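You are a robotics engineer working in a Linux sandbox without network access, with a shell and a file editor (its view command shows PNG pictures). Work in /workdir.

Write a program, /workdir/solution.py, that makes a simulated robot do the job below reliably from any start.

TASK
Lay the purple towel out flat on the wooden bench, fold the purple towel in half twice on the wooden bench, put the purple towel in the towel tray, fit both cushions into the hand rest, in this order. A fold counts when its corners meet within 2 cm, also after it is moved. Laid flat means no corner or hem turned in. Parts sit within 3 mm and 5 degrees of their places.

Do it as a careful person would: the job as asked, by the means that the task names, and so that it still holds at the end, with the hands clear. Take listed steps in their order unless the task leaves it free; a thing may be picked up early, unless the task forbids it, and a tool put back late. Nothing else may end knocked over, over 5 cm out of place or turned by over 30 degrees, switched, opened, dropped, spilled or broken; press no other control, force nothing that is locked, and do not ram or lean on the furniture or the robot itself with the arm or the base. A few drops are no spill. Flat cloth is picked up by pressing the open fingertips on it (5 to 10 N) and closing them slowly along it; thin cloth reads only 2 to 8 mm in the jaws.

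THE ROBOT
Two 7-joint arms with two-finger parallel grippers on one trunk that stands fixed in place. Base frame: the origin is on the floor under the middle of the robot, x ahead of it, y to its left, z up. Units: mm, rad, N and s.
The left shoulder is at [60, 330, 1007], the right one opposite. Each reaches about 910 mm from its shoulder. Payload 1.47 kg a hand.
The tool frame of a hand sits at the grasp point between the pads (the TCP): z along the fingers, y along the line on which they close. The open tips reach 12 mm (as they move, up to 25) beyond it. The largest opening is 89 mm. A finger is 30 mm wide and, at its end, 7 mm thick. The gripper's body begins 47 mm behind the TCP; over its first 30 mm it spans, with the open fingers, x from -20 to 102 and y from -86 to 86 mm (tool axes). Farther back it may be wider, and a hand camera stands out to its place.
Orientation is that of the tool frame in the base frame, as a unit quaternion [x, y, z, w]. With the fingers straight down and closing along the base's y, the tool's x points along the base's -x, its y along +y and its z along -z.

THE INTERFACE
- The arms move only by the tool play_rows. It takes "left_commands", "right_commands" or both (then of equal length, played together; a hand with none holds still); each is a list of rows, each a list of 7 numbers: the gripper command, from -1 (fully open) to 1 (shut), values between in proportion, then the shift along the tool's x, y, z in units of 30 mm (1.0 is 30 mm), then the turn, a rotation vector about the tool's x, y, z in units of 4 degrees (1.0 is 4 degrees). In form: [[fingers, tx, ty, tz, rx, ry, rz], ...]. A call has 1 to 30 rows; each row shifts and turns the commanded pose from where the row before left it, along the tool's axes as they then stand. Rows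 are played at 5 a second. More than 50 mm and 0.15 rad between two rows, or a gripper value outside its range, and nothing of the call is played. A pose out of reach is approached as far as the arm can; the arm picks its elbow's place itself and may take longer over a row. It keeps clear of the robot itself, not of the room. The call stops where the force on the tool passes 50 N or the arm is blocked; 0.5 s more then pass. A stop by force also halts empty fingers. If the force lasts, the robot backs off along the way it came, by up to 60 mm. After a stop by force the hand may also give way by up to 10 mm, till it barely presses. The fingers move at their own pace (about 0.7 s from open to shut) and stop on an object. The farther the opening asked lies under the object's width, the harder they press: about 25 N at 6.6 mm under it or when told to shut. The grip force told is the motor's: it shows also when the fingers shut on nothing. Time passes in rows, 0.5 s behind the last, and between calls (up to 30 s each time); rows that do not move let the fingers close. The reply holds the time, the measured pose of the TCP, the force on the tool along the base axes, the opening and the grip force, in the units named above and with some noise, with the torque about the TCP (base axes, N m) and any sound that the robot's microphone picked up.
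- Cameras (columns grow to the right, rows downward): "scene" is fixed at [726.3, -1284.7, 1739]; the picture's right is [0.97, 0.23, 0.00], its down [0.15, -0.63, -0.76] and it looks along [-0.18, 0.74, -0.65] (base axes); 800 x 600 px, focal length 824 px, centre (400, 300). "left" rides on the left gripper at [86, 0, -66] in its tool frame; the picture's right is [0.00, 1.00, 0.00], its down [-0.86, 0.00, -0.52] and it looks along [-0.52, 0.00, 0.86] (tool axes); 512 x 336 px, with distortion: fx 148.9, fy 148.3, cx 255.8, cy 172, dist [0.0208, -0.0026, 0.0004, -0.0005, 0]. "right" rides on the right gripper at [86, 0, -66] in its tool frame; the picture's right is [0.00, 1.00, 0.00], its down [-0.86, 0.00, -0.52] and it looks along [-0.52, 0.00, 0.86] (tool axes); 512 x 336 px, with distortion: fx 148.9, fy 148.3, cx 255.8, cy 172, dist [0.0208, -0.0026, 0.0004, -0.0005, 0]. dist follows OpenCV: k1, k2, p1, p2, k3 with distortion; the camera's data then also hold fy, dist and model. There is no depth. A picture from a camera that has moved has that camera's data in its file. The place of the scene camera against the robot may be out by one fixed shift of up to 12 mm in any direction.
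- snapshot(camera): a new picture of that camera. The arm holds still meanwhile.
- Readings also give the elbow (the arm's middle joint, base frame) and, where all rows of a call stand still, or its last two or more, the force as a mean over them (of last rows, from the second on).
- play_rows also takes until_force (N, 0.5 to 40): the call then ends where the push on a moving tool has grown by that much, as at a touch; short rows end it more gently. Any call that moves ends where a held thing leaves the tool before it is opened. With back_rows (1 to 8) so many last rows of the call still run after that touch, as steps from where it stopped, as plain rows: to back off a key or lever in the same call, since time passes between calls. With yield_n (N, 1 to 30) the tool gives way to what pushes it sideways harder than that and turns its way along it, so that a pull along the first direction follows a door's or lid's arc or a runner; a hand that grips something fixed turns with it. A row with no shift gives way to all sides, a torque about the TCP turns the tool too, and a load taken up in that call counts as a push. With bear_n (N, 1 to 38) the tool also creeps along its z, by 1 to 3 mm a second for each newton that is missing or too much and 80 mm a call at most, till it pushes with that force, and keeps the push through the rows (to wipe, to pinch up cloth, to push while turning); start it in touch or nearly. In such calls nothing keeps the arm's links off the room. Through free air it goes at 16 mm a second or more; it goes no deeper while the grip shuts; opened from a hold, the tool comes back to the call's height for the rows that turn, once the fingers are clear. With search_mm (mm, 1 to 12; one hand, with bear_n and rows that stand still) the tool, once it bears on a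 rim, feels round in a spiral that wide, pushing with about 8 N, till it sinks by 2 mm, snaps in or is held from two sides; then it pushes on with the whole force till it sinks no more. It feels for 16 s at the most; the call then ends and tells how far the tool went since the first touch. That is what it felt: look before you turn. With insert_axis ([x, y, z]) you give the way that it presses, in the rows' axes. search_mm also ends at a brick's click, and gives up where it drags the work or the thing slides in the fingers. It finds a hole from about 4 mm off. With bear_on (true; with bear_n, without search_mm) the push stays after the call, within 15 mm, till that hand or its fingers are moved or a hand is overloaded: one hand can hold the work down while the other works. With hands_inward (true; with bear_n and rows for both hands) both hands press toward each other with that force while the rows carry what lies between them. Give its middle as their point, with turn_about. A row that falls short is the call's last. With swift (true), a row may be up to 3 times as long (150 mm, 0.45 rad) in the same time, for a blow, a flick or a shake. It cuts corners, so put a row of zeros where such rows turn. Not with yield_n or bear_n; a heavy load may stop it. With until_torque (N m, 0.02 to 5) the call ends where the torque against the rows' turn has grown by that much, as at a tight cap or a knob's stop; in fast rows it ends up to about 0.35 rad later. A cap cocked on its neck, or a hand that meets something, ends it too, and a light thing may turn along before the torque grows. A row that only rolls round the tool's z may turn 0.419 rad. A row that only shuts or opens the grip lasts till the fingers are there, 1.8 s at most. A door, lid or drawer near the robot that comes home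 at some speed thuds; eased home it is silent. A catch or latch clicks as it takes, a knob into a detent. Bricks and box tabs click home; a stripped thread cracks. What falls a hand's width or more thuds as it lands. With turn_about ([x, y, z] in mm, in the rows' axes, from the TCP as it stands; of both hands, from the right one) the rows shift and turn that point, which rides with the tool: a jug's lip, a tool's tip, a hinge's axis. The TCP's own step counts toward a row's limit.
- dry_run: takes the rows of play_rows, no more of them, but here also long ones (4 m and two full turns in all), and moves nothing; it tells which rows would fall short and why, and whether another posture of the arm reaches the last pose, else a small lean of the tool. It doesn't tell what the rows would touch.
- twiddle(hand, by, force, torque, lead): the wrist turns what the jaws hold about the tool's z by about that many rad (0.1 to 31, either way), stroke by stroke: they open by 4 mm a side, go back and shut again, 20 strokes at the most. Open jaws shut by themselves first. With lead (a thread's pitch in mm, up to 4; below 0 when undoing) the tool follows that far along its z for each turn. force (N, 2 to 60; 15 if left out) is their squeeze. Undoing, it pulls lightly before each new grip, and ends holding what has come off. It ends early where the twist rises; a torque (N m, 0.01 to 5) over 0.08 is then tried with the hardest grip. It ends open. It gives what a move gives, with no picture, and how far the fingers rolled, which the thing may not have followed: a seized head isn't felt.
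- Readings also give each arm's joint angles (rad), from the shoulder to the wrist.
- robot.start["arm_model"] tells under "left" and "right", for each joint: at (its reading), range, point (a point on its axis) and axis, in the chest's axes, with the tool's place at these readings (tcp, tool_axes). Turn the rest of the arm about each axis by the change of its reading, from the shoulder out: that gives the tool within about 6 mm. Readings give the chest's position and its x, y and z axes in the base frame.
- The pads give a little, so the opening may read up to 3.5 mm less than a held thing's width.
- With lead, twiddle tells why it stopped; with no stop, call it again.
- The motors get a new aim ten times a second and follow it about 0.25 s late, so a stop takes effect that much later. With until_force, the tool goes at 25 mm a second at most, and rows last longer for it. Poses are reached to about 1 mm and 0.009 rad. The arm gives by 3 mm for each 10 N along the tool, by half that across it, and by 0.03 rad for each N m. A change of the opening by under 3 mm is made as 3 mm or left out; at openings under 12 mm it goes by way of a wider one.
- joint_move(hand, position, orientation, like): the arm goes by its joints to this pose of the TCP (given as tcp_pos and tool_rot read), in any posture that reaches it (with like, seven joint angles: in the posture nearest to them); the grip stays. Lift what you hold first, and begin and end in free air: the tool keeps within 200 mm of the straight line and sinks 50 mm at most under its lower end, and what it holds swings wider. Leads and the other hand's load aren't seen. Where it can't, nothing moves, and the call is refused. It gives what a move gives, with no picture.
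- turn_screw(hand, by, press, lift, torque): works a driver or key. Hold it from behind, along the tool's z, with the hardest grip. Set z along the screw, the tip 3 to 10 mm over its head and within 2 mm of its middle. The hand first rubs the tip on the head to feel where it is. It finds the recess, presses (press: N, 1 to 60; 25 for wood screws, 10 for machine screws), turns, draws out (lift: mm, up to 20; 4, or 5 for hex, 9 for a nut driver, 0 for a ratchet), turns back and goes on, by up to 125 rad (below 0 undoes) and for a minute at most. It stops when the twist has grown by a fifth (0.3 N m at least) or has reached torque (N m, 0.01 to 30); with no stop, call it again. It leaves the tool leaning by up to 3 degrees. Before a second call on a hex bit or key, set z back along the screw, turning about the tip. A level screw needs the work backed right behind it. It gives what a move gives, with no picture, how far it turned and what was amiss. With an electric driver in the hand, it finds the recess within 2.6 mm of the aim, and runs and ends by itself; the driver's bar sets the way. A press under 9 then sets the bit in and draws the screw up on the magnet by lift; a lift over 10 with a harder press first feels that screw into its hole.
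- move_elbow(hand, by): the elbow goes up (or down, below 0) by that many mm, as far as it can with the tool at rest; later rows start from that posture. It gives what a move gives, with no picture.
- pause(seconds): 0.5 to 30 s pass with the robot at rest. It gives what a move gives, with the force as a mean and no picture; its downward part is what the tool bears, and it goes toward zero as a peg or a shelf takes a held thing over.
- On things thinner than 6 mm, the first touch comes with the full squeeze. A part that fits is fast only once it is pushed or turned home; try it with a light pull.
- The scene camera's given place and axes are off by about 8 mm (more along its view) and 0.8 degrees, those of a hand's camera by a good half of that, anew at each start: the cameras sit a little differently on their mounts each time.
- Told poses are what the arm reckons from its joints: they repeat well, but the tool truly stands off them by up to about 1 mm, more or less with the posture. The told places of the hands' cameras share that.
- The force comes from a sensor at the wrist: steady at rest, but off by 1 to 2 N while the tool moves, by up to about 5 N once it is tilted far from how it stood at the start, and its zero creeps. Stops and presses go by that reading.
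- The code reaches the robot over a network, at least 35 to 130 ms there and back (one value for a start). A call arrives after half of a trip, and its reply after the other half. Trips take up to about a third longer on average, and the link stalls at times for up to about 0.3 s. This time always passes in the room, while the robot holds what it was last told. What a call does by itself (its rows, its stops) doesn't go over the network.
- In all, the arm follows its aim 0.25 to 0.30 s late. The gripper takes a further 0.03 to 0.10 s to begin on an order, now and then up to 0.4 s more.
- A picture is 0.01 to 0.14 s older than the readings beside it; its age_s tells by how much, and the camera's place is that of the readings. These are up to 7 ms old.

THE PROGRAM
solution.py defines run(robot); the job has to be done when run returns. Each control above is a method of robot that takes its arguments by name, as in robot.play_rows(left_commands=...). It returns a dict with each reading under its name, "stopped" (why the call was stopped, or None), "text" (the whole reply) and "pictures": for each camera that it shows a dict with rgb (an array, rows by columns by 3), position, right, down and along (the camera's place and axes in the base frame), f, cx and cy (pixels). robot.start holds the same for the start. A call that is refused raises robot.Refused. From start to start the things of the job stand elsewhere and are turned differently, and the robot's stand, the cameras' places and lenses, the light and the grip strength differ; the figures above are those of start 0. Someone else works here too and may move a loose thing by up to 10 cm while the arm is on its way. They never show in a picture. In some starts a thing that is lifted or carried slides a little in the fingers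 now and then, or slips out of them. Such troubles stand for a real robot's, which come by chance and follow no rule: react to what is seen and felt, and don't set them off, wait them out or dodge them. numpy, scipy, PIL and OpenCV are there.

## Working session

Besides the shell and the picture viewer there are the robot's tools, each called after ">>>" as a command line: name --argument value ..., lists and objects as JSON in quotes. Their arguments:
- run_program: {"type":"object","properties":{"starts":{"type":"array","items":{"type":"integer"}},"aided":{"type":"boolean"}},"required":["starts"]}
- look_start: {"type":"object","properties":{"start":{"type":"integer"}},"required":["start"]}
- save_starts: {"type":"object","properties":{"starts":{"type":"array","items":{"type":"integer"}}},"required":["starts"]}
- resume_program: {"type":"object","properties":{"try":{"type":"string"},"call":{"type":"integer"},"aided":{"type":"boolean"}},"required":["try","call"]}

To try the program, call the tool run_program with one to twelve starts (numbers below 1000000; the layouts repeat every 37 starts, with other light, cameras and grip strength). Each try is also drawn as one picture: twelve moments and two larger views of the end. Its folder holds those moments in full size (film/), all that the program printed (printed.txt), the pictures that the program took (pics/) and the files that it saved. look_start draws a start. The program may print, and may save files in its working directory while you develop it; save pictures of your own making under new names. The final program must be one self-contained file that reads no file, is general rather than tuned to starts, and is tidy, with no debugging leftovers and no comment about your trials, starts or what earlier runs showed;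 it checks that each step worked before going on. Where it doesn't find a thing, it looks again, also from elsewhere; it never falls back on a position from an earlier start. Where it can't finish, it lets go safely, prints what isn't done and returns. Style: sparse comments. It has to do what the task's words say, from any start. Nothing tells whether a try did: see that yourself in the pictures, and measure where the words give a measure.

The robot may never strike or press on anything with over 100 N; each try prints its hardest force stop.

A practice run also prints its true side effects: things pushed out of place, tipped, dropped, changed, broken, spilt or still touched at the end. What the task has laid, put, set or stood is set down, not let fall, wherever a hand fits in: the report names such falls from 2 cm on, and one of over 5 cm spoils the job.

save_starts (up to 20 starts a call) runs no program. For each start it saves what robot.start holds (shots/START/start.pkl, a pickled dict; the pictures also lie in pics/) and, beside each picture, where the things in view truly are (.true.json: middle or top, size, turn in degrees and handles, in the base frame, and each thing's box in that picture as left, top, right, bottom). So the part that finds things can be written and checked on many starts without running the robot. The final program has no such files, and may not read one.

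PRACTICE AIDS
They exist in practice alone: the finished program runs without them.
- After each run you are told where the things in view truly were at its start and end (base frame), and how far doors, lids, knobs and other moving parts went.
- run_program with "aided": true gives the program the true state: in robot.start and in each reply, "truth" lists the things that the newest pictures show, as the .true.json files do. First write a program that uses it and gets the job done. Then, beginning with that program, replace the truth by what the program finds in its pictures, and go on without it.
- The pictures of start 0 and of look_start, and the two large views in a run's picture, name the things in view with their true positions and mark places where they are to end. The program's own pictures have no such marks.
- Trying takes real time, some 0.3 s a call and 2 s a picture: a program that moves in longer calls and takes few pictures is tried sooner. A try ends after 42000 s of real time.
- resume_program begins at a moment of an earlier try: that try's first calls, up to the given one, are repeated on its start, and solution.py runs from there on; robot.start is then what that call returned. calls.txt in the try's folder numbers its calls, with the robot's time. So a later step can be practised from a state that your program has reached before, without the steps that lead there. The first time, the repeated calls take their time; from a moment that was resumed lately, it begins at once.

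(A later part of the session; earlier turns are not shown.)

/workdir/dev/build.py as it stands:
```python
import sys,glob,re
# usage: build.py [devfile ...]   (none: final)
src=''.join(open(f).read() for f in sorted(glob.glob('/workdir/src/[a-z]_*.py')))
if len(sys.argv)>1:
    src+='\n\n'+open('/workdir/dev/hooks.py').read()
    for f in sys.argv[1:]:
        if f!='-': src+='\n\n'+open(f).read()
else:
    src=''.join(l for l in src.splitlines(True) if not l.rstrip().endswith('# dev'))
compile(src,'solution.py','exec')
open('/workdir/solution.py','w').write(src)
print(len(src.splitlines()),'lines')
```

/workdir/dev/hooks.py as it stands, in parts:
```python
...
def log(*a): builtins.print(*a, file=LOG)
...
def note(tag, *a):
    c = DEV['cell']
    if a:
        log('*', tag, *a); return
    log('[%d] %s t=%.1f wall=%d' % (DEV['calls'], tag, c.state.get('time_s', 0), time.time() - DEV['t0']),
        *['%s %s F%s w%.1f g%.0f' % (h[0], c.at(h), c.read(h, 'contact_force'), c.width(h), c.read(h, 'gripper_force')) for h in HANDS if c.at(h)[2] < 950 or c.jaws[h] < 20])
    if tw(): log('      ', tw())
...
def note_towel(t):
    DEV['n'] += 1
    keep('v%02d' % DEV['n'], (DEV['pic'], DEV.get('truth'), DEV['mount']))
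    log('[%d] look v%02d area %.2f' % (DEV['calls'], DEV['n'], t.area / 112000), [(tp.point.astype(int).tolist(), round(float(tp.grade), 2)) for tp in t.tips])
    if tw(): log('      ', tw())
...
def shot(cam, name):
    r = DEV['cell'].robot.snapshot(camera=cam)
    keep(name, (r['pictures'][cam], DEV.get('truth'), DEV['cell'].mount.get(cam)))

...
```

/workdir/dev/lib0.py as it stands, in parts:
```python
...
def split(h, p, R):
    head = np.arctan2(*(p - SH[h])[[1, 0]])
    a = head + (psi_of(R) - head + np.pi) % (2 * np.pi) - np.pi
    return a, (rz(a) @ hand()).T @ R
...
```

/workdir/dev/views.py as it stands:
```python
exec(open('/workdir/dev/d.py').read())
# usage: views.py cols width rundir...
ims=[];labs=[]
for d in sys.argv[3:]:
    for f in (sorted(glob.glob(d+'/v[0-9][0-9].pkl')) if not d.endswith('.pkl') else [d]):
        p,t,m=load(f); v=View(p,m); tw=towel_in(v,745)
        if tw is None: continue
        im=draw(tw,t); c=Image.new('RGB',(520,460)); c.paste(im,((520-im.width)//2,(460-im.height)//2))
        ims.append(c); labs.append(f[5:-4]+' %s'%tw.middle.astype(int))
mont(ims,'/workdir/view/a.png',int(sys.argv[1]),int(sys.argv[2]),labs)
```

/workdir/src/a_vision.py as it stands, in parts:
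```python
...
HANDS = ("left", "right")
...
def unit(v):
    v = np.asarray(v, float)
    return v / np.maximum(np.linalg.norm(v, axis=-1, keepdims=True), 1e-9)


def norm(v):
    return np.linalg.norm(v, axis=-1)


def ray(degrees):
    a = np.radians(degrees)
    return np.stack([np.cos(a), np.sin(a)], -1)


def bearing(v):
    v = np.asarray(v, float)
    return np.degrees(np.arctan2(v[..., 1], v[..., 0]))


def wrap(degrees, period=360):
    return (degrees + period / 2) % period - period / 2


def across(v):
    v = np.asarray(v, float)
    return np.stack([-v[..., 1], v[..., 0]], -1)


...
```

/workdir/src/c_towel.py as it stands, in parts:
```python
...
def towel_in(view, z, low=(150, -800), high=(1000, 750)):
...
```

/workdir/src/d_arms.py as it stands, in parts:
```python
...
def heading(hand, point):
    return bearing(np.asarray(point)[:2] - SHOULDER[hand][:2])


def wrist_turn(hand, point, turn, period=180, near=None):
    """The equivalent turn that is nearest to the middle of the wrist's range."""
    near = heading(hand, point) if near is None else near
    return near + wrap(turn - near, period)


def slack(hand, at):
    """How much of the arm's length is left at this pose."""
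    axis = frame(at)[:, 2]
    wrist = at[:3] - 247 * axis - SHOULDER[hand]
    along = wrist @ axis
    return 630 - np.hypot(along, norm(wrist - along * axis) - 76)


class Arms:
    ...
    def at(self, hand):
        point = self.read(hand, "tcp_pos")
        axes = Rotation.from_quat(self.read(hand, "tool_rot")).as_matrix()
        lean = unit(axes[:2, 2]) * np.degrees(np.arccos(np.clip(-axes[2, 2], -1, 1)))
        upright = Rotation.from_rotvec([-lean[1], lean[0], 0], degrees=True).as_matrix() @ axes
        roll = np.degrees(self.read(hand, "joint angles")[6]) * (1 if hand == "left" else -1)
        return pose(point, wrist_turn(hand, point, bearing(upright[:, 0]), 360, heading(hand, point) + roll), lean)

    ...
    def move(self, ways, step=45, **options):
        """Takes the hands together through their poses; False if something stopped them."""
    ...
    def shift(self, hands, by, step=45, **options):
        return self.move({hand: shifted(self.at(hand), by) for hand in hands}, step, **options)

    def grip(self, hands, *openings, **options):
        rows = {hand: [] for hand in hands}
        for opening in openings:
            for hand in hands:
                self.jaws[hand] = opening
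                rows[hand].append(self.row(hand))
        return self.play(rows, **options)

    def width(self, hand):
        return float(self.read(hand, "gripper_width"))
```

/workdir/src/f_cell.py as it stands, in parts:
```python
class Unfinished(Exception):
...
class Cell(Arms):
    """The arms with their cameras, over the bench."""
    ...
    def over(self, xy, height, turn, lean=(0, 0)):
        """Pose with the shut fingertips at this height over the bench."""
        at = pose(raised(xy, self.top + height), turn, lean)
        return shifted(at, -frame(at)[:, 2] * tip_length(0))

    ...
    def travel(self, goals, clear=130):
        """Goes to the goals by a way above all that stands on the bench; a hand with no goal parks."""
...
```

View /workdir/view/a.png

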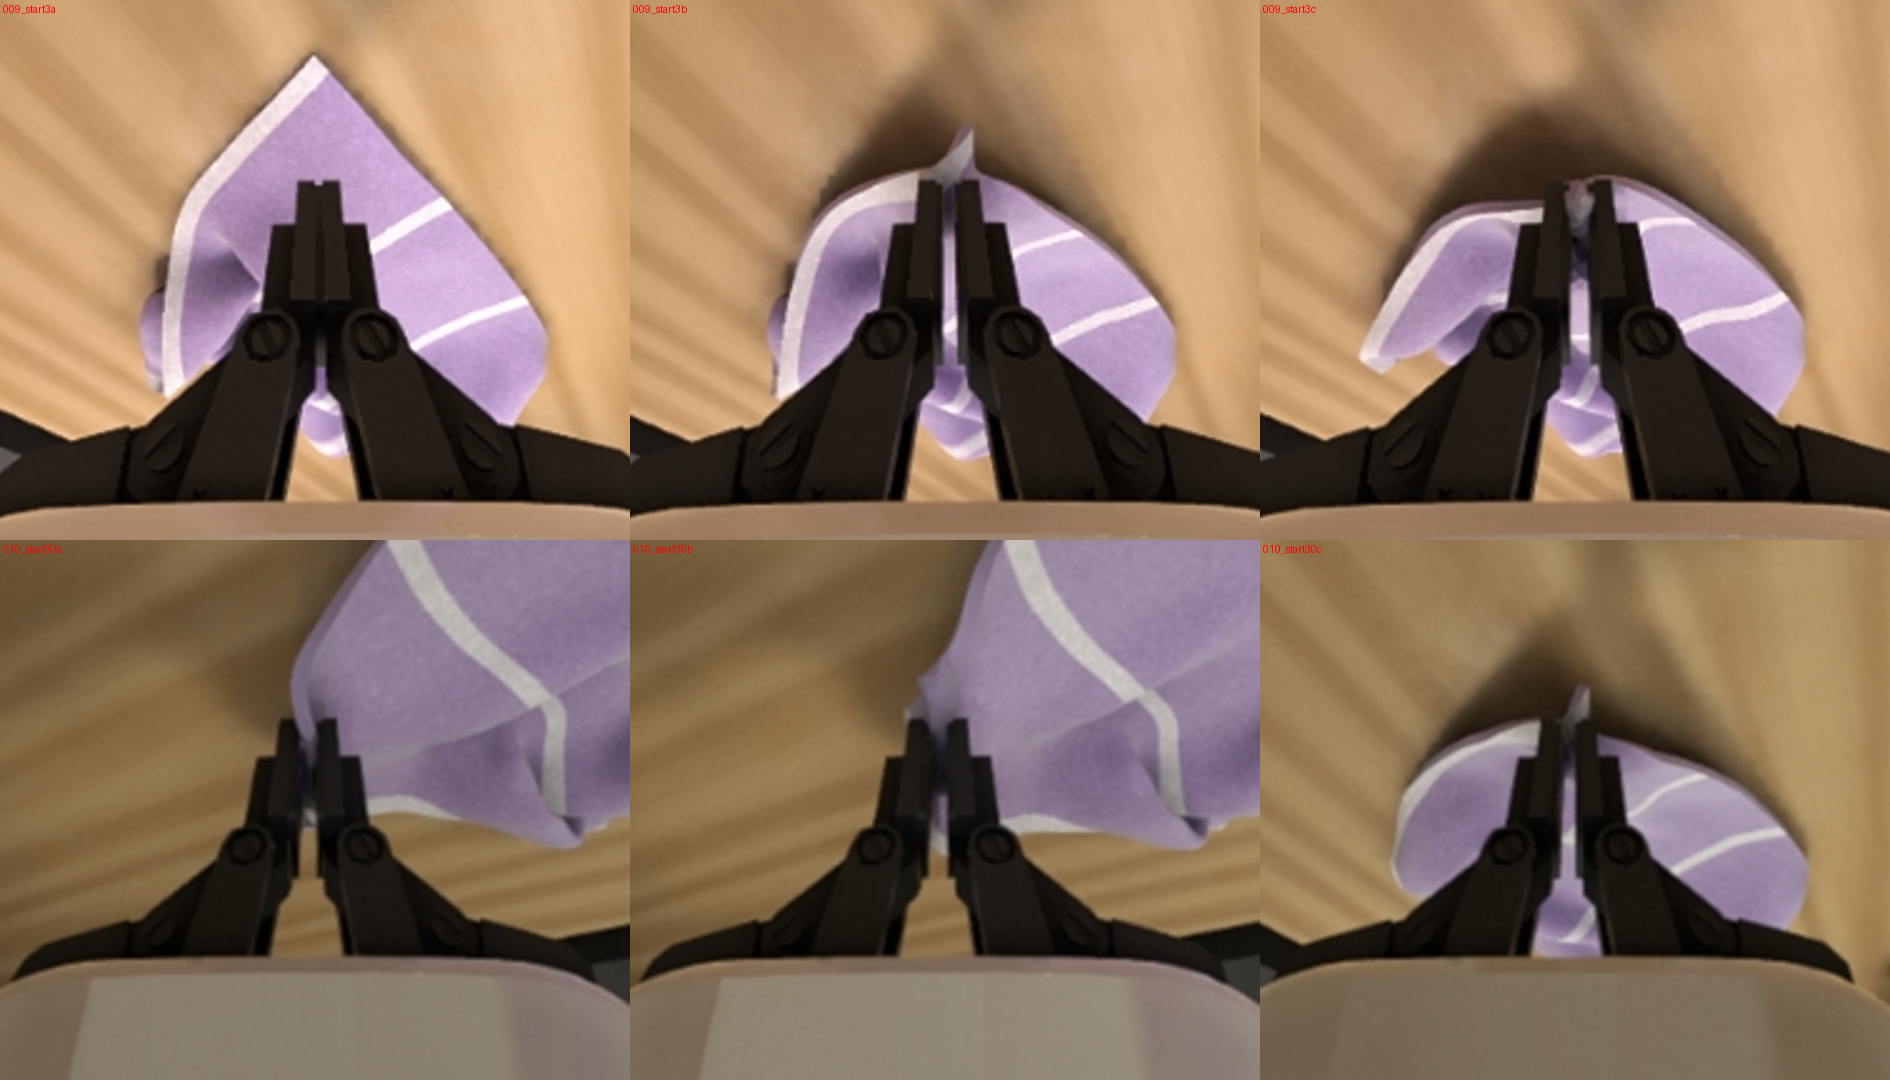

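```bash
cd /workdir && cat > src/g_cloth.py <<'EOF'


LONG, SHORT = 400.0, 280.0
PINCH = 48.0
INSET = 20.0


class Cloth:
    """Flattens the towel, folds it and carries it."""

    def __init__(self, cell):
        self.cell = cell
        self.middle = np.array([460.0, 250.0])
        self.held_at = []
        self.tried = []

    def look(self, height=370):
        cell = self.cell
        for _ in range(4):
            aim = np.clip(self.middle, (400, -150), (600, 300))
            towel = towel_in(cell.look("left", aim, height, 0, 18), cell.top + 5)
            if towel is None:
                self.middle, height = cell.place, 430
                continue
            self.middle = towel.middle
            if norm(np.clip(self.middle, (400, -150), (600, 300)) - aim) < 90:
                note_towel(towel)  # dev
                return towel
        raise Unfinished("the towel is not in sight")

    def pinch(self, spots, opening=PINCH, force=7):
        """Presses the open fingertips on the cloth and shuts them; True if every hand holds some."""
        cell = self.cell
        for hand in spots:
            cell.jaws[hand] = opening
        cell.travel({hand: cell.over(xy, 12, turn) for hand, (xy, turn) in spots.items()})
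        cell.grip(spots, *[opening] * 4, bear_n=force)
        note("press")  # dev
        cell.grip(spots, 0, bear_n=force)
        note("shut")  # dev
        return self.holding(spots)

    def holding(self, hands):
        return all(self.cell.width(hand) > 0.8 for hand in hands)

    def let_go(self, hands, opening=PINCH):
        cell = self.cell
        cell.grip(hands, opening)
        cell.shift(hands, [0, 0, 70], 25)
        note("released")  # dev

    def drag(self, towel, tip):
        cell = self.cell
        spot = tip.point - tip.out * INSET
        hand = max(HANDS, key=lambda h: min(slack(h, cell.over(spot, 60, 0)), 40) + (h == "left"))
        ring = cell.place + ray(np.arange(0, 360, 15.0)) * (110, 195)
        ring = np.array([p for p in ring if slack(hand, cell.over(p, 60, 0)) > 0])
        goal = ring[np.argmax(norm(ring - towel.middle) + 0.5 * np.minimum(norm(ring - spot), 250))]
        swing = wrap(bearing(goal - towel.middle) - bearing(tip.out))
        turn = wrist_turn(hand, spot, bearing(tip.out) + 90, near=heading(hand, (spot + goal) / 2) - swing / 2)
        note("drag", hand, spot, goal, turn, swing)  # dev
        if self.pinch({hand: (spot, turn)}):
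            way = [(0.15, 60, 0.3), (0.85, 60, 1), (1, 10, 1)]
            cell.move({hand: [cell.over(spot + (goal - spot) * k, z, turn + swing * s) for k, z, s in way]}, 35)
            note("dragged")  # dev
        self.held_at = [cell.at(hand)[:2]]
        self.middle = (towel.middle + goal) / 2
        self.let_go([hand])

    def spread(self, towel, tips):
        """Lifts an edge by its ends, pulls it taut and lays the towel down away from the robot."""
        cell = self.cell
        tips = dict(zip(HANDS, tips))
        edge = tips["left"].point - tips["right"].point
        flips = (towel.middle - tips["left"].point) @ across(edge) < 0
        spots, turns = {}, {}
        for hand, side in zip(HANDS, (1, -1)):
            out = tips[hand].out
            spot = tips[hand].point - out * INSET
            swing = wrap(side * (135 if flips else 45) - bearing(out)) + side * 90 * flips
            turn = wrist_turn(hand, spot, bearing(out) + 90, near=-side * 45 - swing)
            spots[hand], turns[hand] = (spot, turn), turn + swing
        note("spread", spots, turns, flips)  # dev
        if not self.pinch(spots):
            return self.let_go(HANDS)

        def both(x, height, span, part=1.0):
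            return {hand: cell.over((x, cell.place[1] + side * span / 2), height,
                                    spots[hand][1] + (turns[hand] - spots[hand][1]) * part)
                    for hand, side in zip(HANDS, (1, -1))}

        def through(*stations, **options):
            return cell.move({hand: [station[hand] for station in stations] for hand in HANDS}, **options)

        span = min(norm(spots["left"][0] - spots["right"][0]) - 10, LONG - 80)
        start = cell.place[0] - SHORT / 2 - 60
        through(both(start, SHORT + 15, span, 0.7), step=40)
        note("lifted")  # dev
        through(both(start, SHORT + 15, LONG - 20, 0.7), step=5, until_force=3.5)
        note("taut")  # dev
        span = norm(cell.at("left")[:2] - cell.at("right")[:2]) - 6
        end = cell.place[0] + SHORT / 2 - 25
        through(both(start + 30, SHORT - 25, span, 0.8), both(end - 40, 35, span), both(end, 7, span), step=25)
        note("laid")  # dev
        self.held_at = [cell.at(hand)[:2] for hand in HANDS]
        self.middle = cell.place
        self.let_go(HANDS)

    def trust(self, tip):
        again = sum(norm(tip.point - p) < 20 for p in self.tried)
        known = any(norm(tip.point - p) < 45 for p in self.held_at)
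        return max(tip.grade, 0.55 * known) * 0.5 ** again

    def best_edge(self, towel):
        best, choice = 0.3, None
        for a in towel.tips:
            for b in towel.tips:
                edge = a.point - b.point
                if edge[1] < 200 or not 265 < norm(edge) < LONG + 15:
                    continue
                if min(slack(hand, self.cell.over(tip.point, 60, 0)) for hand, tip in zip(HANDS, (a, b))) < 0:
                    continue
                score = self.trust(a) * self.trust(b)
                if score > best:
                    best, choice = score, (a, b)
        return choice

    def flat_corners(self, towel):
        """Near left, near right, far right and far left corner, if the towel lies flat and square."""
        corners = []
        for way in (135, -135, -45, 45):
            tip = max(towel.tips, key=lambda t: t.point @ ray(way))
            if tip.grade < 0.6:
                return None
            corners.append(tip.point)
        corners = np.array(corners)
        sides = norm(corners - np.roll(corners, -1, 0))
        note("sides", sides, towel.area / LONG / SHORT)  # dev
        if np.abs(sides / [LONG, SHORT, LONG, SHORT] - 1).max() > 0.025 or towel.area < 0.96 * LONG * SHORT:
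            return None
        return corners

    def flatten(self):
        for _ in range(5):
            towel = self.look()
            corners = self.flat_corners(towel)
            if corners is not None:
                return corners
            edge = self.best_edge(towel)
            if edge:
                self.spread(towel, edge)
            else:
                tip = max(towel.tips, key=lambda t: 0.3 * self.trust(t) + (t.point - towel.middle) @ ray(-15) / 100)
                self.drag(towel, tip)
            self.tried = [tip.point for tip in edge or [tip]]
        raise Unfinished("the towel does not lie flat")
EOF
cat > dev/e3.py <<'EOF'
import os
START=int(os.getcwd().split('start')[-1])
def fold1(cell, cloth, C, inset, side_in, w, lean=0, peak=85, back=30):
    NL,NR,FR,FL=C
    spots={};ways={}
    for h,far,near,other in (('left',FL,NL,FR),('right',FR,NR,FL)):
        e=unit(other-far); d=unit(near-far)
        spot=far+d*inset+e*side_in
        turn=wrist_turn(h,spot,bearing(d)+90,near=90 if h=='left' else -90)
        spots[h]=(spot,turn)
        goal=near-d*back+e*side_in
        ways[h]=[cell.over(spot+(goal-spot)*(1-np.cos(a))/2, 4+(peak*np.sin(a))+10*a/np.pi, turn, -d*lean*a/np.pi) for a in np.linspace(0,np.pi,9)[1:]]
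    log('fold1',spots)
    cloth.pinch(spots,w)
    cell.move({h:ways[h][:4] for h in HANDS},30); note('mid'); shot('left','midl'); shot('right','midr')
    cell.move({h:ways[h][4:] for h in HANDS},30); note('down'); shot('left','downl'); shot('right','downr')
    cloth.let_go(HANDS,40)
def fold2(cell, cloth, inset, w, f, frac=0.5, back=35):
    t=cloth.look(300)
    C=np.array([t.line[np.argmax(t.line@ray(a))] for a in (135,-135,-45,45)]); NL,NR,FR,FL=C
    log('strip',C)
    a=NL+(FL-NL)*frac; b=NR+(FR-NR)*frac; d=unit(b-a)
    spot=a+d*inset; goal=b-d*back
    turn=wrist_turn('left',spot,bearing(d)+90)
    cloth.pinch({'left':(spot,turn)},w,f)
    way=[cell.over(spot+(goal-spot)*(1-np.cos(a))/2, 6+(125*np.sin(a))+22*a/np.pi, turn) for a in np.linspace(0,np.pi,9)[1:]]
    cell.move({'left':way[:4]},30); note('mid2'); shot('left','mid2'); shot('scene','mid2s')
    cell.move({'left':way[4:]},30); note('down2'); shot('left','down2')
    cloth.let_go(['left'],44)
    cloth.look(260); shot('scene','ends')
def run(robot):
    cell = Cell(robot)
    cloth = Cloth(cell)
    try:
        C=cloth.flatten(); log('FLAT', C)
        p={0:(14,18,44,0),3:(24,18,40,0),4:(14,18,44,35),30:(10,20,50,0)}[START]
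        fold1(cell,cloth,C,*p)
        p={0:(18,56,9),3:(35,50,9),4:(18,56,9,0.25),30:(22,70,12)}[START]
        fold2(cell,cloth,*p)
    except Exception:
        log(traceback.format_exc())
    note('end')
EOF
python3 dev/build.py dev/e3.py
```

```text
708 lines
```

>>> run_program --starts '[0,3,4,30]' --aided true

```text
start 0: the program ran to its end; ended at 101 s after 47 calls; force stops 0; side effects: none; picture: runs/011_start0/film.png
truly, at the start (base frame, mm): purple towel middle [491.0, 141.0, 762.0], its own corners [[407.0, 194.0, 743.0], [494.0, 86.0, 743.0], [607.0, 109.0, 743.0], [438.0, 219.0, 755.0]], 26% lying open; wooden bench top [730.0, -145.0, 740.0], turned 90.0 degrees; mani tray top [500.0, -501.0, 744.0], turned -94.0 degrees; hand rest middle [845.0, -401.0, 769.0], turned -79.0 degrees; cushion middle [708.0, -434.0, 756.0], turned -70.0 degrees; cushion middle [711.0, -568.0, 756.0], turned -34.0 degrees; towel tray middle [500.0, -501.0, 751.0], turned -94.0 degrees
truly, at the end (base frame, mm): purple towel middle [480.0, 38.0, 753.0], its own corners [[360.0, 197.0, 745.0], [492.0, -5.0, 743.0], [545.0, -155.0, 750.0], [519.0, 213.0, 743.0]], 46% lying open; wooden bench top [730.0, -145.0, 740.0], turned 90.0 degrees; mani tray top [500.0, -501.0, 744.0], turned -94.0 degrees; hand rest middle [845.0, -401.0, 769.0], turned -79.0 degrees; cushion middle [708.0, -434.0, 756.0], turned -70.0 degrees; cushion middle [711.0, -568.0, 756.0], turned -34.0 degrees; towel tray middle [500.0, -501.0, 751.0], turned -94.0 degrees

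start 3: the program ran to its end; ended at 130 s after 50 calls; force stops 0; side effects: none; picture: runs/011_start3/film.png
truly, at the start (base frame, mm): purple towel middle [473.0, 315.0, 763.0], its own corners [[389.0, 372.0, 743.0], [473.0, 262.0, 743.0], [588.0, 283.0, 743.0], [430.0, 395.0, 749.0]], 25% lying open; wooden bench top [630.0, -45.0, 740.0], turned 90.0 degrees; mani tray top [404.0, -390.0, 744.0], turned -93.0 degrees; hand rest middle [698.0, -374.0, 769.0], turned -96.0 degrees; cushion middle [597.0, -315.0, 756.0], turned -84.0 degrees; cushion middle [589.0, -460.0, 756.0], turned -90.0 degrees; towel tray middle [404.0, -390.0, 751.0], turned -93.0 degrees
truly, at the end (base frame, mm): purple towel middle [506.0, 27.0, 749.0], its own corners [[536.0, 82.0, 758.0], [438.0, -63.0, 743.0], [310.0, 142.0, 757.0], [533.0, -164.0, 755.0]], 49% lying open; wooden bench top [630.0, -45.0, 740.0], turned 90.0 degrees; mani tray top [404.0, -390.0, 744.0], turned -93.0 degrees; hand rest middle [698.0, -374.0, 769.0], turned -96.0 degrees; cushion middle [597.0, -315.0, 756.0], turned -84.0 degrees; cushion middle [589.0, -460.0, 756.0], turned -90.0 degrees; towel tray middle [404.0, -390.0, 751.0], turned -93.0 degrees

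start 4: the program ran to its end; ended at 93 s after 47 calls; force stops 0; side effects: none; picture: runs/011_start4/film.png
truly, at the start (base frame, mm): purple towel middle [471.0, 96.0, 762.0], its own corners [[378.0, 136.0, 743.0], [474.0, 37.0, 743.0], [587.0, 61.0, 743.0], [430.0, 242.0, 744.0]], 29% lying open; wooden bench top [680.0, -195.0, 740.0], turned 90.0 degrees; mani tray top [464.0, -558.0, 744.0], turned -90.0 degrees; hand rest middle [750.0, -472.0, 769.0], turned -101.0 degrees; cushion middle [645.0, -480.0, 756.0], turned -90.0 degrees; cushion middle [643.0, -588.0, 756.0], turned -89.0 degrees; towel tray middle [464.0, -558.0, 751.0], turned -90.0 degrees
truly, at the end (base frame, mm): purple towel middle [482.0, 31.0, 754.0], its own corners [[404.0, 208.0, 743.0], [416.0, -44.0, 749.0], [551.0, -144.0, 743.0], [447.0, 183.0, 755.0]], 33% lying open; wooden bench top [680.0, -195.0, 740.0], turned 90.0 degrees; mani tray top [464.0, -558.0, 744.0], turned -90.0 degrees; hand rest middle [750.0, -472.0, 769.0], turned -101.0 degrees; cushion middle [645.0, -480.0, 756.0], turned -90.0 degrees; cushion middle [643.0, -588.0, 756.0], turned -89.0 degrees; towel tray middle [464.0, -558.0, 751.0], turned -90.0 degrees

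start 30: the program ran to its end; ended at 120 s after 61 calls; force stops 0; side effects: none; picture: runs/011_start30/film.png
truly, at the start (base frame, mm): purple towel middle [411.0, 406.0, 762.0], its own corners [[328.0, 467.0, 743.0], [403.0, 351.0, 743.0], [521.0, 369.0, 745.0], [405.0, 560.0, 744.0]], 29% lying open; wooden bench top [630.0, 5.0, 740.0], turned 90.0 degrees; mani tray top [398.0, -371.0, 744.0], turned -93.0 degrees; hand rest middle [704.0, -290.0, 769.0], turned 78.0 degrees; cushion middle [588.0, -241.0, 756.0], turned -91.0 degrees; cushion middle [588.0, -423.0, 756.0], turned -89.0 degrees; towel tray middle [398.0, -371.0, 751.0], turned -93.0 degrees
truly, at the end (base frame, mm): purple towel middle [468.0, -36.0, 752.0], its own corners [[392.0, -164.0, 744.0], [383.0, -94.0, 745.0], [419.0, -98.0, 743.0], [427.0, -141.0, 752.0]], 32% lying open; wooden bench top [630.0, 5.0, 740.0], turned 90.0 degrees; mani tray top [398.0, -371.0, 744.0], turned -93.0 degrees; hand rest middle [704.0, -290.0, 769.0], turned 78.0 degrees; cushion middle [588.0, -241.0, 756.0], turned -91.0 degrees; cushion middle [588.0, -423.0, 756.0], turned -89.0 degrees; towel tray middle [398.0, -371.0, 751.0], turned -93.0 degrees
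```

```bash
cd /workdir; python3 dev/views.py 5 390 runs/011_start*; for s in 0 3 4 30; do echo == $s; grep -E "shut|TXT|^\* |taut|FLAT|Error|Unfin" runs/011_start$s/log.txt | cut -c1-200 | sed 's/np.float64//g; s/array//g'; done
```

```text
== 0
* drag left [591.4 106.8] [ 540. -145.] 89.75946224492208 -82.26124624064538
[7] shut t=16.1 wall=88 l [592.  105.7 774.3  89.5   0.3   0.2] F[-2.2 -1.   7.9] w6.8 g25
* spread {'left': (([687.7,  55.9]), (-79.81774160602316)), 'right': (([ 554.9, -143.3]), (2.6810705980487626))} {'left': (-45.0), 'right': (45.0)} Fa
[15] shut t=33.4 wall=256 l [686.5  54.7 767.7 -79.9  -0.3  -0.4] F[-2.4 -1.1  6.7] w4.4 g25 r [ 555.5 -141.9  773.8    2.7   -0.1    0.2] F[0.1 2.2 7. ] w4.8 g25
   TXT[16] ['the left forearm leant on something, up to 48 N', 'stops so far: 1', 'stopped in row 12 (left hand): the arm was blocked (forearm on something outside); the commanded pose is now the meas
   TXT[17] ['the left forearm leant on something, up to 77 N', 'hardest press of base, trunk or arm so far: 76 N', 'stops so far: 2', 'stopped in row 5 (left hand): the arm was blocked (forearm on som
[17] taut t=39.3 wall=346 l [ 396.6  147.5 1004.4  -61.6    0.6    1.2] F[-0.2 -0.6 -0.1] w4.4 g25 r [ 374.7  -87.1 1008.2   27.2    0.1   -0.2] F[ 0.1  0.2 -0.2] w4.8 g25
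   TXT[18] ['the left forearm leant on something, up to 38 N', 'hardest press of base, trunk or arm so far: 76 N', 'stops so far: 3', 'stopped in row 2 (left hand): the arm was blocked (forearm on som
   TXT[19] ['the left forearm leant on something, up to 25 N', 'hardest press of base, trunk or arm so far: 76 N', 'stops so far: 3']
   TXT[20] ['the left forearm leant on something, up to 28 N', 'hardest press of base, trunk or arm so far: 76 N', 'stops so far: 3']
   TXT[21] ['hardest press of base, trunk or arm so far: 76 N', 'stops so far: 3']
   TXT[23] ['hardest press of base, trunk or arm so far: 76 N', 'stops so far: 3']
* drag left [ 405.7 -148.3] [595.  218.9] -142.32319952269395 97.16834685189372
   TXT[25] ['hardest press of base, trunk or arm so far: 76 N', 'stops so far: 3']
   TXT[26] ['hardest press of base, trunk or arm so far: 76 N', 'stops so far: 3']
   TXT[27] ['hardest press of base, trunk or arm so far: 76 N', 'stops so far: 3']
[27] shut t=58.7 wall=464 l [ 407.1 -150.1  768.  -142.3    0.1   -0.1] F[-1.4  1.3  6.7] w0.0 g20
   TXT[28] ['hardest press of base, trunk or arm so far: 76 N', 'stops so far: 3']
   TXT[29] ['hardest press of base, trunk or arm so far: 76 N', 'stops so far: 3']
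   TXT[30] ['hardest press of base, trunk or arm so far: 76 N', 'stops so far: 3']
   TXT[32] ['hardest press of base, trunk or arm so far: 76 N', 'stops so far: 3']
* drag left [ 387.4 -125.6] [595.  218.9] -119.27383483594676 73.3671042603707
   TXT[34] ['hardest press of base, trunk or arm so far: 76 N', 'stops so far: 3']
   TXT[35] ['hardest press of base, trunk or arm so far: 76 N', 'stops so far: 3']
   TXT[36] ['hardest press of base, trunk or arm so far: 76 N', 'stops so far: 3']
[36] shut t=78.1 wall=587 l [ 388.2 -125.7  778.  -119.3   -0.1   -0.1] F[-1.5 -0.2  7.6] w3.6 g25
   TXT[37] ['hardest press of base, trunk or arm so far: 76 N', 'stops so far: 3']
   TXT[38] ['hardest press of base, trunk or arm so far: 76 N', 'stops so far: 3']
   TXT[39] ['hardest press of base, trunk or arm so far: 76 N', 'stops so far: 3']
   TXT[40] ['hardest press of base, trunk or arm so far: 76 N', 'stops so far: 3']
* drag left [635.4 154.3] [ 540. -145.] 85.658123569349 -76.17205579692967
   TXT[42] ['hardest press of base, trunk or arm so far: 76 N', 'stops so far: 3']
   TXT[43] ['hardest press of base, trunk or arm so far: 76 N', 'stops so far: 3']
   TXT[44] ['hardest press of base, trunk or arm so far: 76 N', 'stops so far: 3']
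[44] shut t=95.0 wall=697 l [636.3 152.7 767.8  85.7  -0.   -0.5] F[-1.8  0.4  7.4] w3.6 g25
   TXT[45] ['hardest press of base, trunk or arm so far: 76 N', 'stops so far: 3']
   TXT[46] ['hardest press of base, trunk or arm so far: 76 N', 'stops so far: 3']
   TXT[47] ['hardest press of base, trunk or arm so far: 76 N', 'stops so far: 3']
    C=cloth.flatten(); log('FLAT', C)
    raise Unfinished("the towel does not lie flat")
<run_path>.Unfinished: the towel does not lie flat
== 3
* drag left [572.9 281.7] [ 540. -145.] 90.51408371276496 -83.61916774750817
[5] shut t=14.3 wall=80 l [573.4 280.4 773.8  90.4   0.2  -0.2] F[-1.7 -0.2  8. ] w5.6 g21
* spread {'left': (([546.4, 209.9]), (-172.4135524234157)), 'right': (([ 517. , -127.3]), (118.15858356350884))} {'left': (-45.0), 'right': (45.0)} Tr
[13] shut t=34.8 wall=258 l [ 549.2  207.2  768.1 -172.5    0.5   -0.2] F[ 0.2 -1.3  7.6] w3.6 g21 r [ 518.6 -126.1  773.1  118.5    0.7    0. ] F[0.4 1.2 6.3] w5.3 g13
[15] taut t=39.7 wall=331 l [ 340.8  240.3 1058.7  -83.     0.2    0.1] F[ 0.3 -1.5  0.2] w3.6 g21 r [ 339.7 -139.3 1059.3   67.     0.1   -0.1] F[-0.2  1.5 -0.5] w4.4 g21
* spread {'left': (([680.1, 231.3]), (-199.4806197051946)), 'right': (([455.2, -46. ]), (100.34819855681107))} {'left': (-45.0), 'right': (45.0)} True
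[24] shut t=66.5 wall=582 l [ 679.8  226.2  770.5 -200.1   -0.1   -0.5] F[-2.4 -4.5  6.9] w4.8 g21 r [458.6 -44.4 768.  100.2   0.4   0.3] F[1.9 2.1 6.9] w6.0 g4
   TXT[26] ['touch']
[26] taut t=71.7 wall=643 l [ 339.9  223.  1056.2  -91.2    0.1    0.2] F[ 0.1 -2.5  0.3] w4.1 g21 r [ 339.6 -123.7 1058.    61.5   -0.2   -0.3] F[-0.1  3.  -0.6] w2.7 g21
* sides [401.8 273.3 388.9 273.3] 0.9858928571428572
* spread {'left': (([433.6, 267.6]), (-139.4762888943011)), 'right': (([ 414.3, -104.2]), (135.6590828784402))} {'left': (-45.0), 'right': (45.0)} Tru
[34] shut t=92.1 wall=793 l [ 434.5  263.8  767.4 -139.7    0.3   -0.4] F[ 0.1 -4.6  7.9] w4.8 g21 r [ 417.2 -101.8  768.1  135.4    0.2    0.2] F[-0.1  3.3  7.1] w1.2 g21
   TXT[35] ['stopped in row 3 (right hand): the held thing left the tool; the commanded pose is now the measured one']
[37] taut t=103.8 wall=932 l [ 339.8  240.1 1059.6  -73.4   -0.    -0.3] F[ 0.2  0.2 -0.4] w4.4 g20 r [ 340.5 -139.9 1058.9   72.2    0.     0.2] F[ 0.   0.  -0.1] w0.0 g14
* drag left [652.6 246. ] [ 540. -145.] -58.89454289613066 -114.88047844299925
[47] shut t=122.9 wall=1077 l [653.6 245.6 768.1 -58.7  -0.2  -0.1] F[-2.2  0.2  7.8] w3.2 g21
    C=cloth.flatten(); log('FLAT', C)
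    raise Unfinished("the towel does not lie flat")
<run_path>.Unfinished: the towel does not lie flat
== 4
* drag left [569.   61.8] [ 540. -145.] 91.84686980961538 -78.46227183851376
[7] shut t=20.6 wall=159 l [569.4  60.6 773.7  91.9   0.2  -0.3] F[-1.2  0.3  7.1] w6.8 g7
* spread {'left': (([663.6,  78.9]), (-69.11067586977612)), 'right': (([ 520.3, -128.7]), (-55.57961957987459))} {'left': (-45.0), 'right': (45.0)} Fa
[15] shut t=37.0 wall=311 l [663.4  77.2 767.2 -68.9  -0.3  -0.4] F[-1.9 -0.6  6.9] w4.4 g28 r [ 519.3 -127.7  773.1  -55.2    0.1   -0.1] F[-0.2 -0.6  7.3] w4.0 g28
   TXT[16] ['the left forearm leant on something, up to 61 N', 'stops so far: 1', 'stopped in row 10 (left hand): the arm was blocked (forearm on something outside); the commanded pose is now the meas
   TXT[17] ['the left forearm leant on something, up to 14 N', 'stops so far: 2', 'stopped in row 3 (left hand): the arm was blocked (forearm on something outside); the commanded pose is now the measu
[17] taut t=41.3 wall=372 l [453.7 137.8 949.3 -59.2   0.    0.5] F[-0.2 -0.3  0. ] w4.0 g28 r [402.4 -92.6 956.   -9.9   0.1   0.2] F[-0.1  0.1  0. ] w4.0 g28
   TXT[18] ['the left forearm leant on something, up to 58 N', 'hardest press of base, trunk or arm so far: 56 N', 'stops so far: 3', 'stopped in row 2 (left hand): the arm was blocked (forearm on som
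   TXT[19] ['hardest press of base, trunk or arm so far: 56 N', 'stops so far: 3']
   TXT[20] ['the left forearm leant on something, up to 69 N', 'hardest press of base, trunk or arm so far: 67 N', 'stops so far: 4', 'stopped in row 3 (left hand): the arm was blocked (forearm on som
   TXT[21] ['the left forearm leant on something, up to 40 N', 'hardest press of base, trunk or arm so far: 67 N', 'stops so far: 4']
   TXT[23] ['hardest press of base, trunk or arm so far: 67 N', 'stops so far: 4']
* drag left [499.6 153.2] [617.8 -87.9] -70.24674669846613 -45.032039427376986
   TXT[25] ['the left forearm leant on something, up to 34 N', 'hardest press of base, trunk or arm so far: 67 N', 'stops so far: 5', 'stopped in row 16 (left hand): the arm was blocked (forearm on so
   TXT[26] ['the left forearm leant on something, up to 34 N', 'hardest press of base, trunk or arm so far: 67 N', 'stops so far: 5']
   TXT[27] ['the left forearm leant on something, up to 32 N', 'hardest press of base, trunk or arm so far: 67 N', 'stops so far: 5']
[27] shut t=56.7 wall=443 l [502.1 151.7 807.5 -70.6   0.2   0.5] F[ 0.1  0.2 -0.1] w0.0 g23
   TXT[28] ['the left forearm leant on something, up to 32 N', 'hardest press of base, trunk or arm so far: 67 N', 'stops so far: 5']
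   TXT[29] ['the left forearm leant on something, up to 30 N', 'hardest press of base, trunk or arm so far: 67 N', 'stops so far: 6', 'stopped in row 2 (left hand): the arm was blocked; the commanded 
   TXT[30] ['the left forearm leant on something, up to 15 N', 'hardest press of base, trunk or arm so far: 67 N', 'stops so far: 7', 'stopped in row 2 (left hand): the arm was blocked; the commanded 
   TXT[32] ['hardest press of base, trunk or arm so far: 67 N', 'stops so far: 7']
* drag left [ 425.9 -170.2] [595.  218.9] -116.62346902887656 76.16412383768022
   TXT[34] ['hardest press of base, trunk or arm so far: 67 N', 'stops so far: 7']
   TXT[35] ['hardest press of base, trunk or arm so far: 67 N', 'stops so far: 7']
   TXT[36] ['hardest press of base, trunk or arm so far: 67 N', 'stops so far: 7']
[36] shut t=71.3 wall=516 l [ 427.1 -171.   771.1 -116.4    0.     0. ] F[-0.4  1.   7.2] w4.0 g28
   TXT[37] ['hardest press of base, trunk or arm so far: 67 N', 'stops so far: 7']
   TXT[38] ['hardest press of base, trunk or arm so far: 67 N', 'stops so far: 7']
   TXT[39] ['hardest press of base, trunk or arm so far: 67 N', 'stops so far: 7']
   TXT[40] ['hardest press of base, trunk or arm so far: 67 N', 'stops so far: 7']
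* drag left [598.3 217.2] [ 540. -145.] -54.50632388260857 -116.58586013908115
   TXT[42] ['hardest press of base, trunk or arm so far: 67 N', 'stops so far: 7']
   TXT[43] ['hardest press of base, trunk or arm so far: 67 N', 'stops so far: 7']
   TXT[44] ['hardest press of base, trunk or arm so far: 67 N', 'stops so far: 7']
[44] shut t=86.3 wall=637 l [599.3 217.  769.4 -54.4   0.2   0.3] F[-1.2 -0.9  6.8] w5.6 g28
   TXT[45] ['hardest press of base, trunk or arm so far: 67 N', 'stops so far: 7']
   TXT[46] ['hardest press of base, trunk or arm so far: 67 N', 'stops so far: 7']
   TXT[47] ['hardest press of base, trunk or arm so far: 67 N', 'stops so far: 7']
    C=cloth.flatten(); log('FLAT', C)
    raise Unfinished("the towel does not lie flat")
<run_path>.Unfinished: the towel does not lie flat
== 30
* drag left [501.9 367.6] [ 568.5 -138.4] 86.36705667145624 -71.49136072796487
   TXT[5] ['stopped in row 1 (left hand): the held thing left the tool; the commanded pose is now the measured one']
[5] shut t=14.5 wall=77 l [505.2 366.5 776.2  86.1   0.4  -0.3] F[-1.3  0.2  4.1] w3.2 g24
* spread {'left': (([532.4, 203.5]), (-169.4933468745316)), 'right': (([ 554.1, -141.2]), (161.8490538043191))} {'left': (-45.0), 'right': (45.0)} Tru
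[15] shut t=37.0 wall=250 l [ 532.6  202.5  768.7 -169.6   -0.1   -0.4] F[ 0.7 -1.8  6.1] w3.5 g24 r [ 553.6 -138.3  770.8  162.1    0.3    0.5] F[-0.2  2.2  6.7] w5.1 g23
[17] taut t=42.1 wall=342 l [ 340.2  239.9 1060.3  -82.1   -0.1    0.1] F[ 0.2 -2.5 -0.3] w3.5 g24 r [ 339.5 -139.6 1058.7   79.9   -0.    -0.2] F[-0.1  2.5 -0.4] w4.8 g24
* spread {'left': (([691.1, 213.8]), (-184.5712246390001)), 'right': (([451.6, -31.5]), (88.44670584127687))} {'left': (-45.0), 'right': (45.0)} True
[26] shut t=65.2 wall=545 l [ 693.   212.1  771.3 -184.8    0.3   -0. ] F[-0.4 -1.3  6.5] w4.8 g16 r [453.5 -29.8 768.1  88.5   0.3   0.2] F[ 1.1 -0.2  6.5] w2.9 g24
   TXT[28] ['touch']
[28] taut t=70.3 wall=614 l [ 340.5  221.6 1057.4  -86.6   -0.3   -0.3] F[-0.3 -2.2 -0.2] w4.5 g15 r [ 338.9 -122.5 1056.9   58.3   -0.1    0.2] F[ 0.3  2.2 -0.3] w2.9 g24
* sides [400.2 278.6 393.6 274.2] 0.9913035714285714
FLAT [[ 409.7  266.6]
[36] shut t=88.7 wall=739 l [674.2 235.  769.5  87.6   0.1   0.1] F[-0.7 -0.6  5.9] w4.0 g24 r [ 665.7 -116.2  768.7  -91.     0.2    0.4] F[-2.1  0.1  6.1] w5.1 g24
[49] shut t=107.8 wall=907 l [482.  239.7 770.6  -1.9   0.8  -0.4] F[ 0.7  0.9 17.5] w11.5 g23
```

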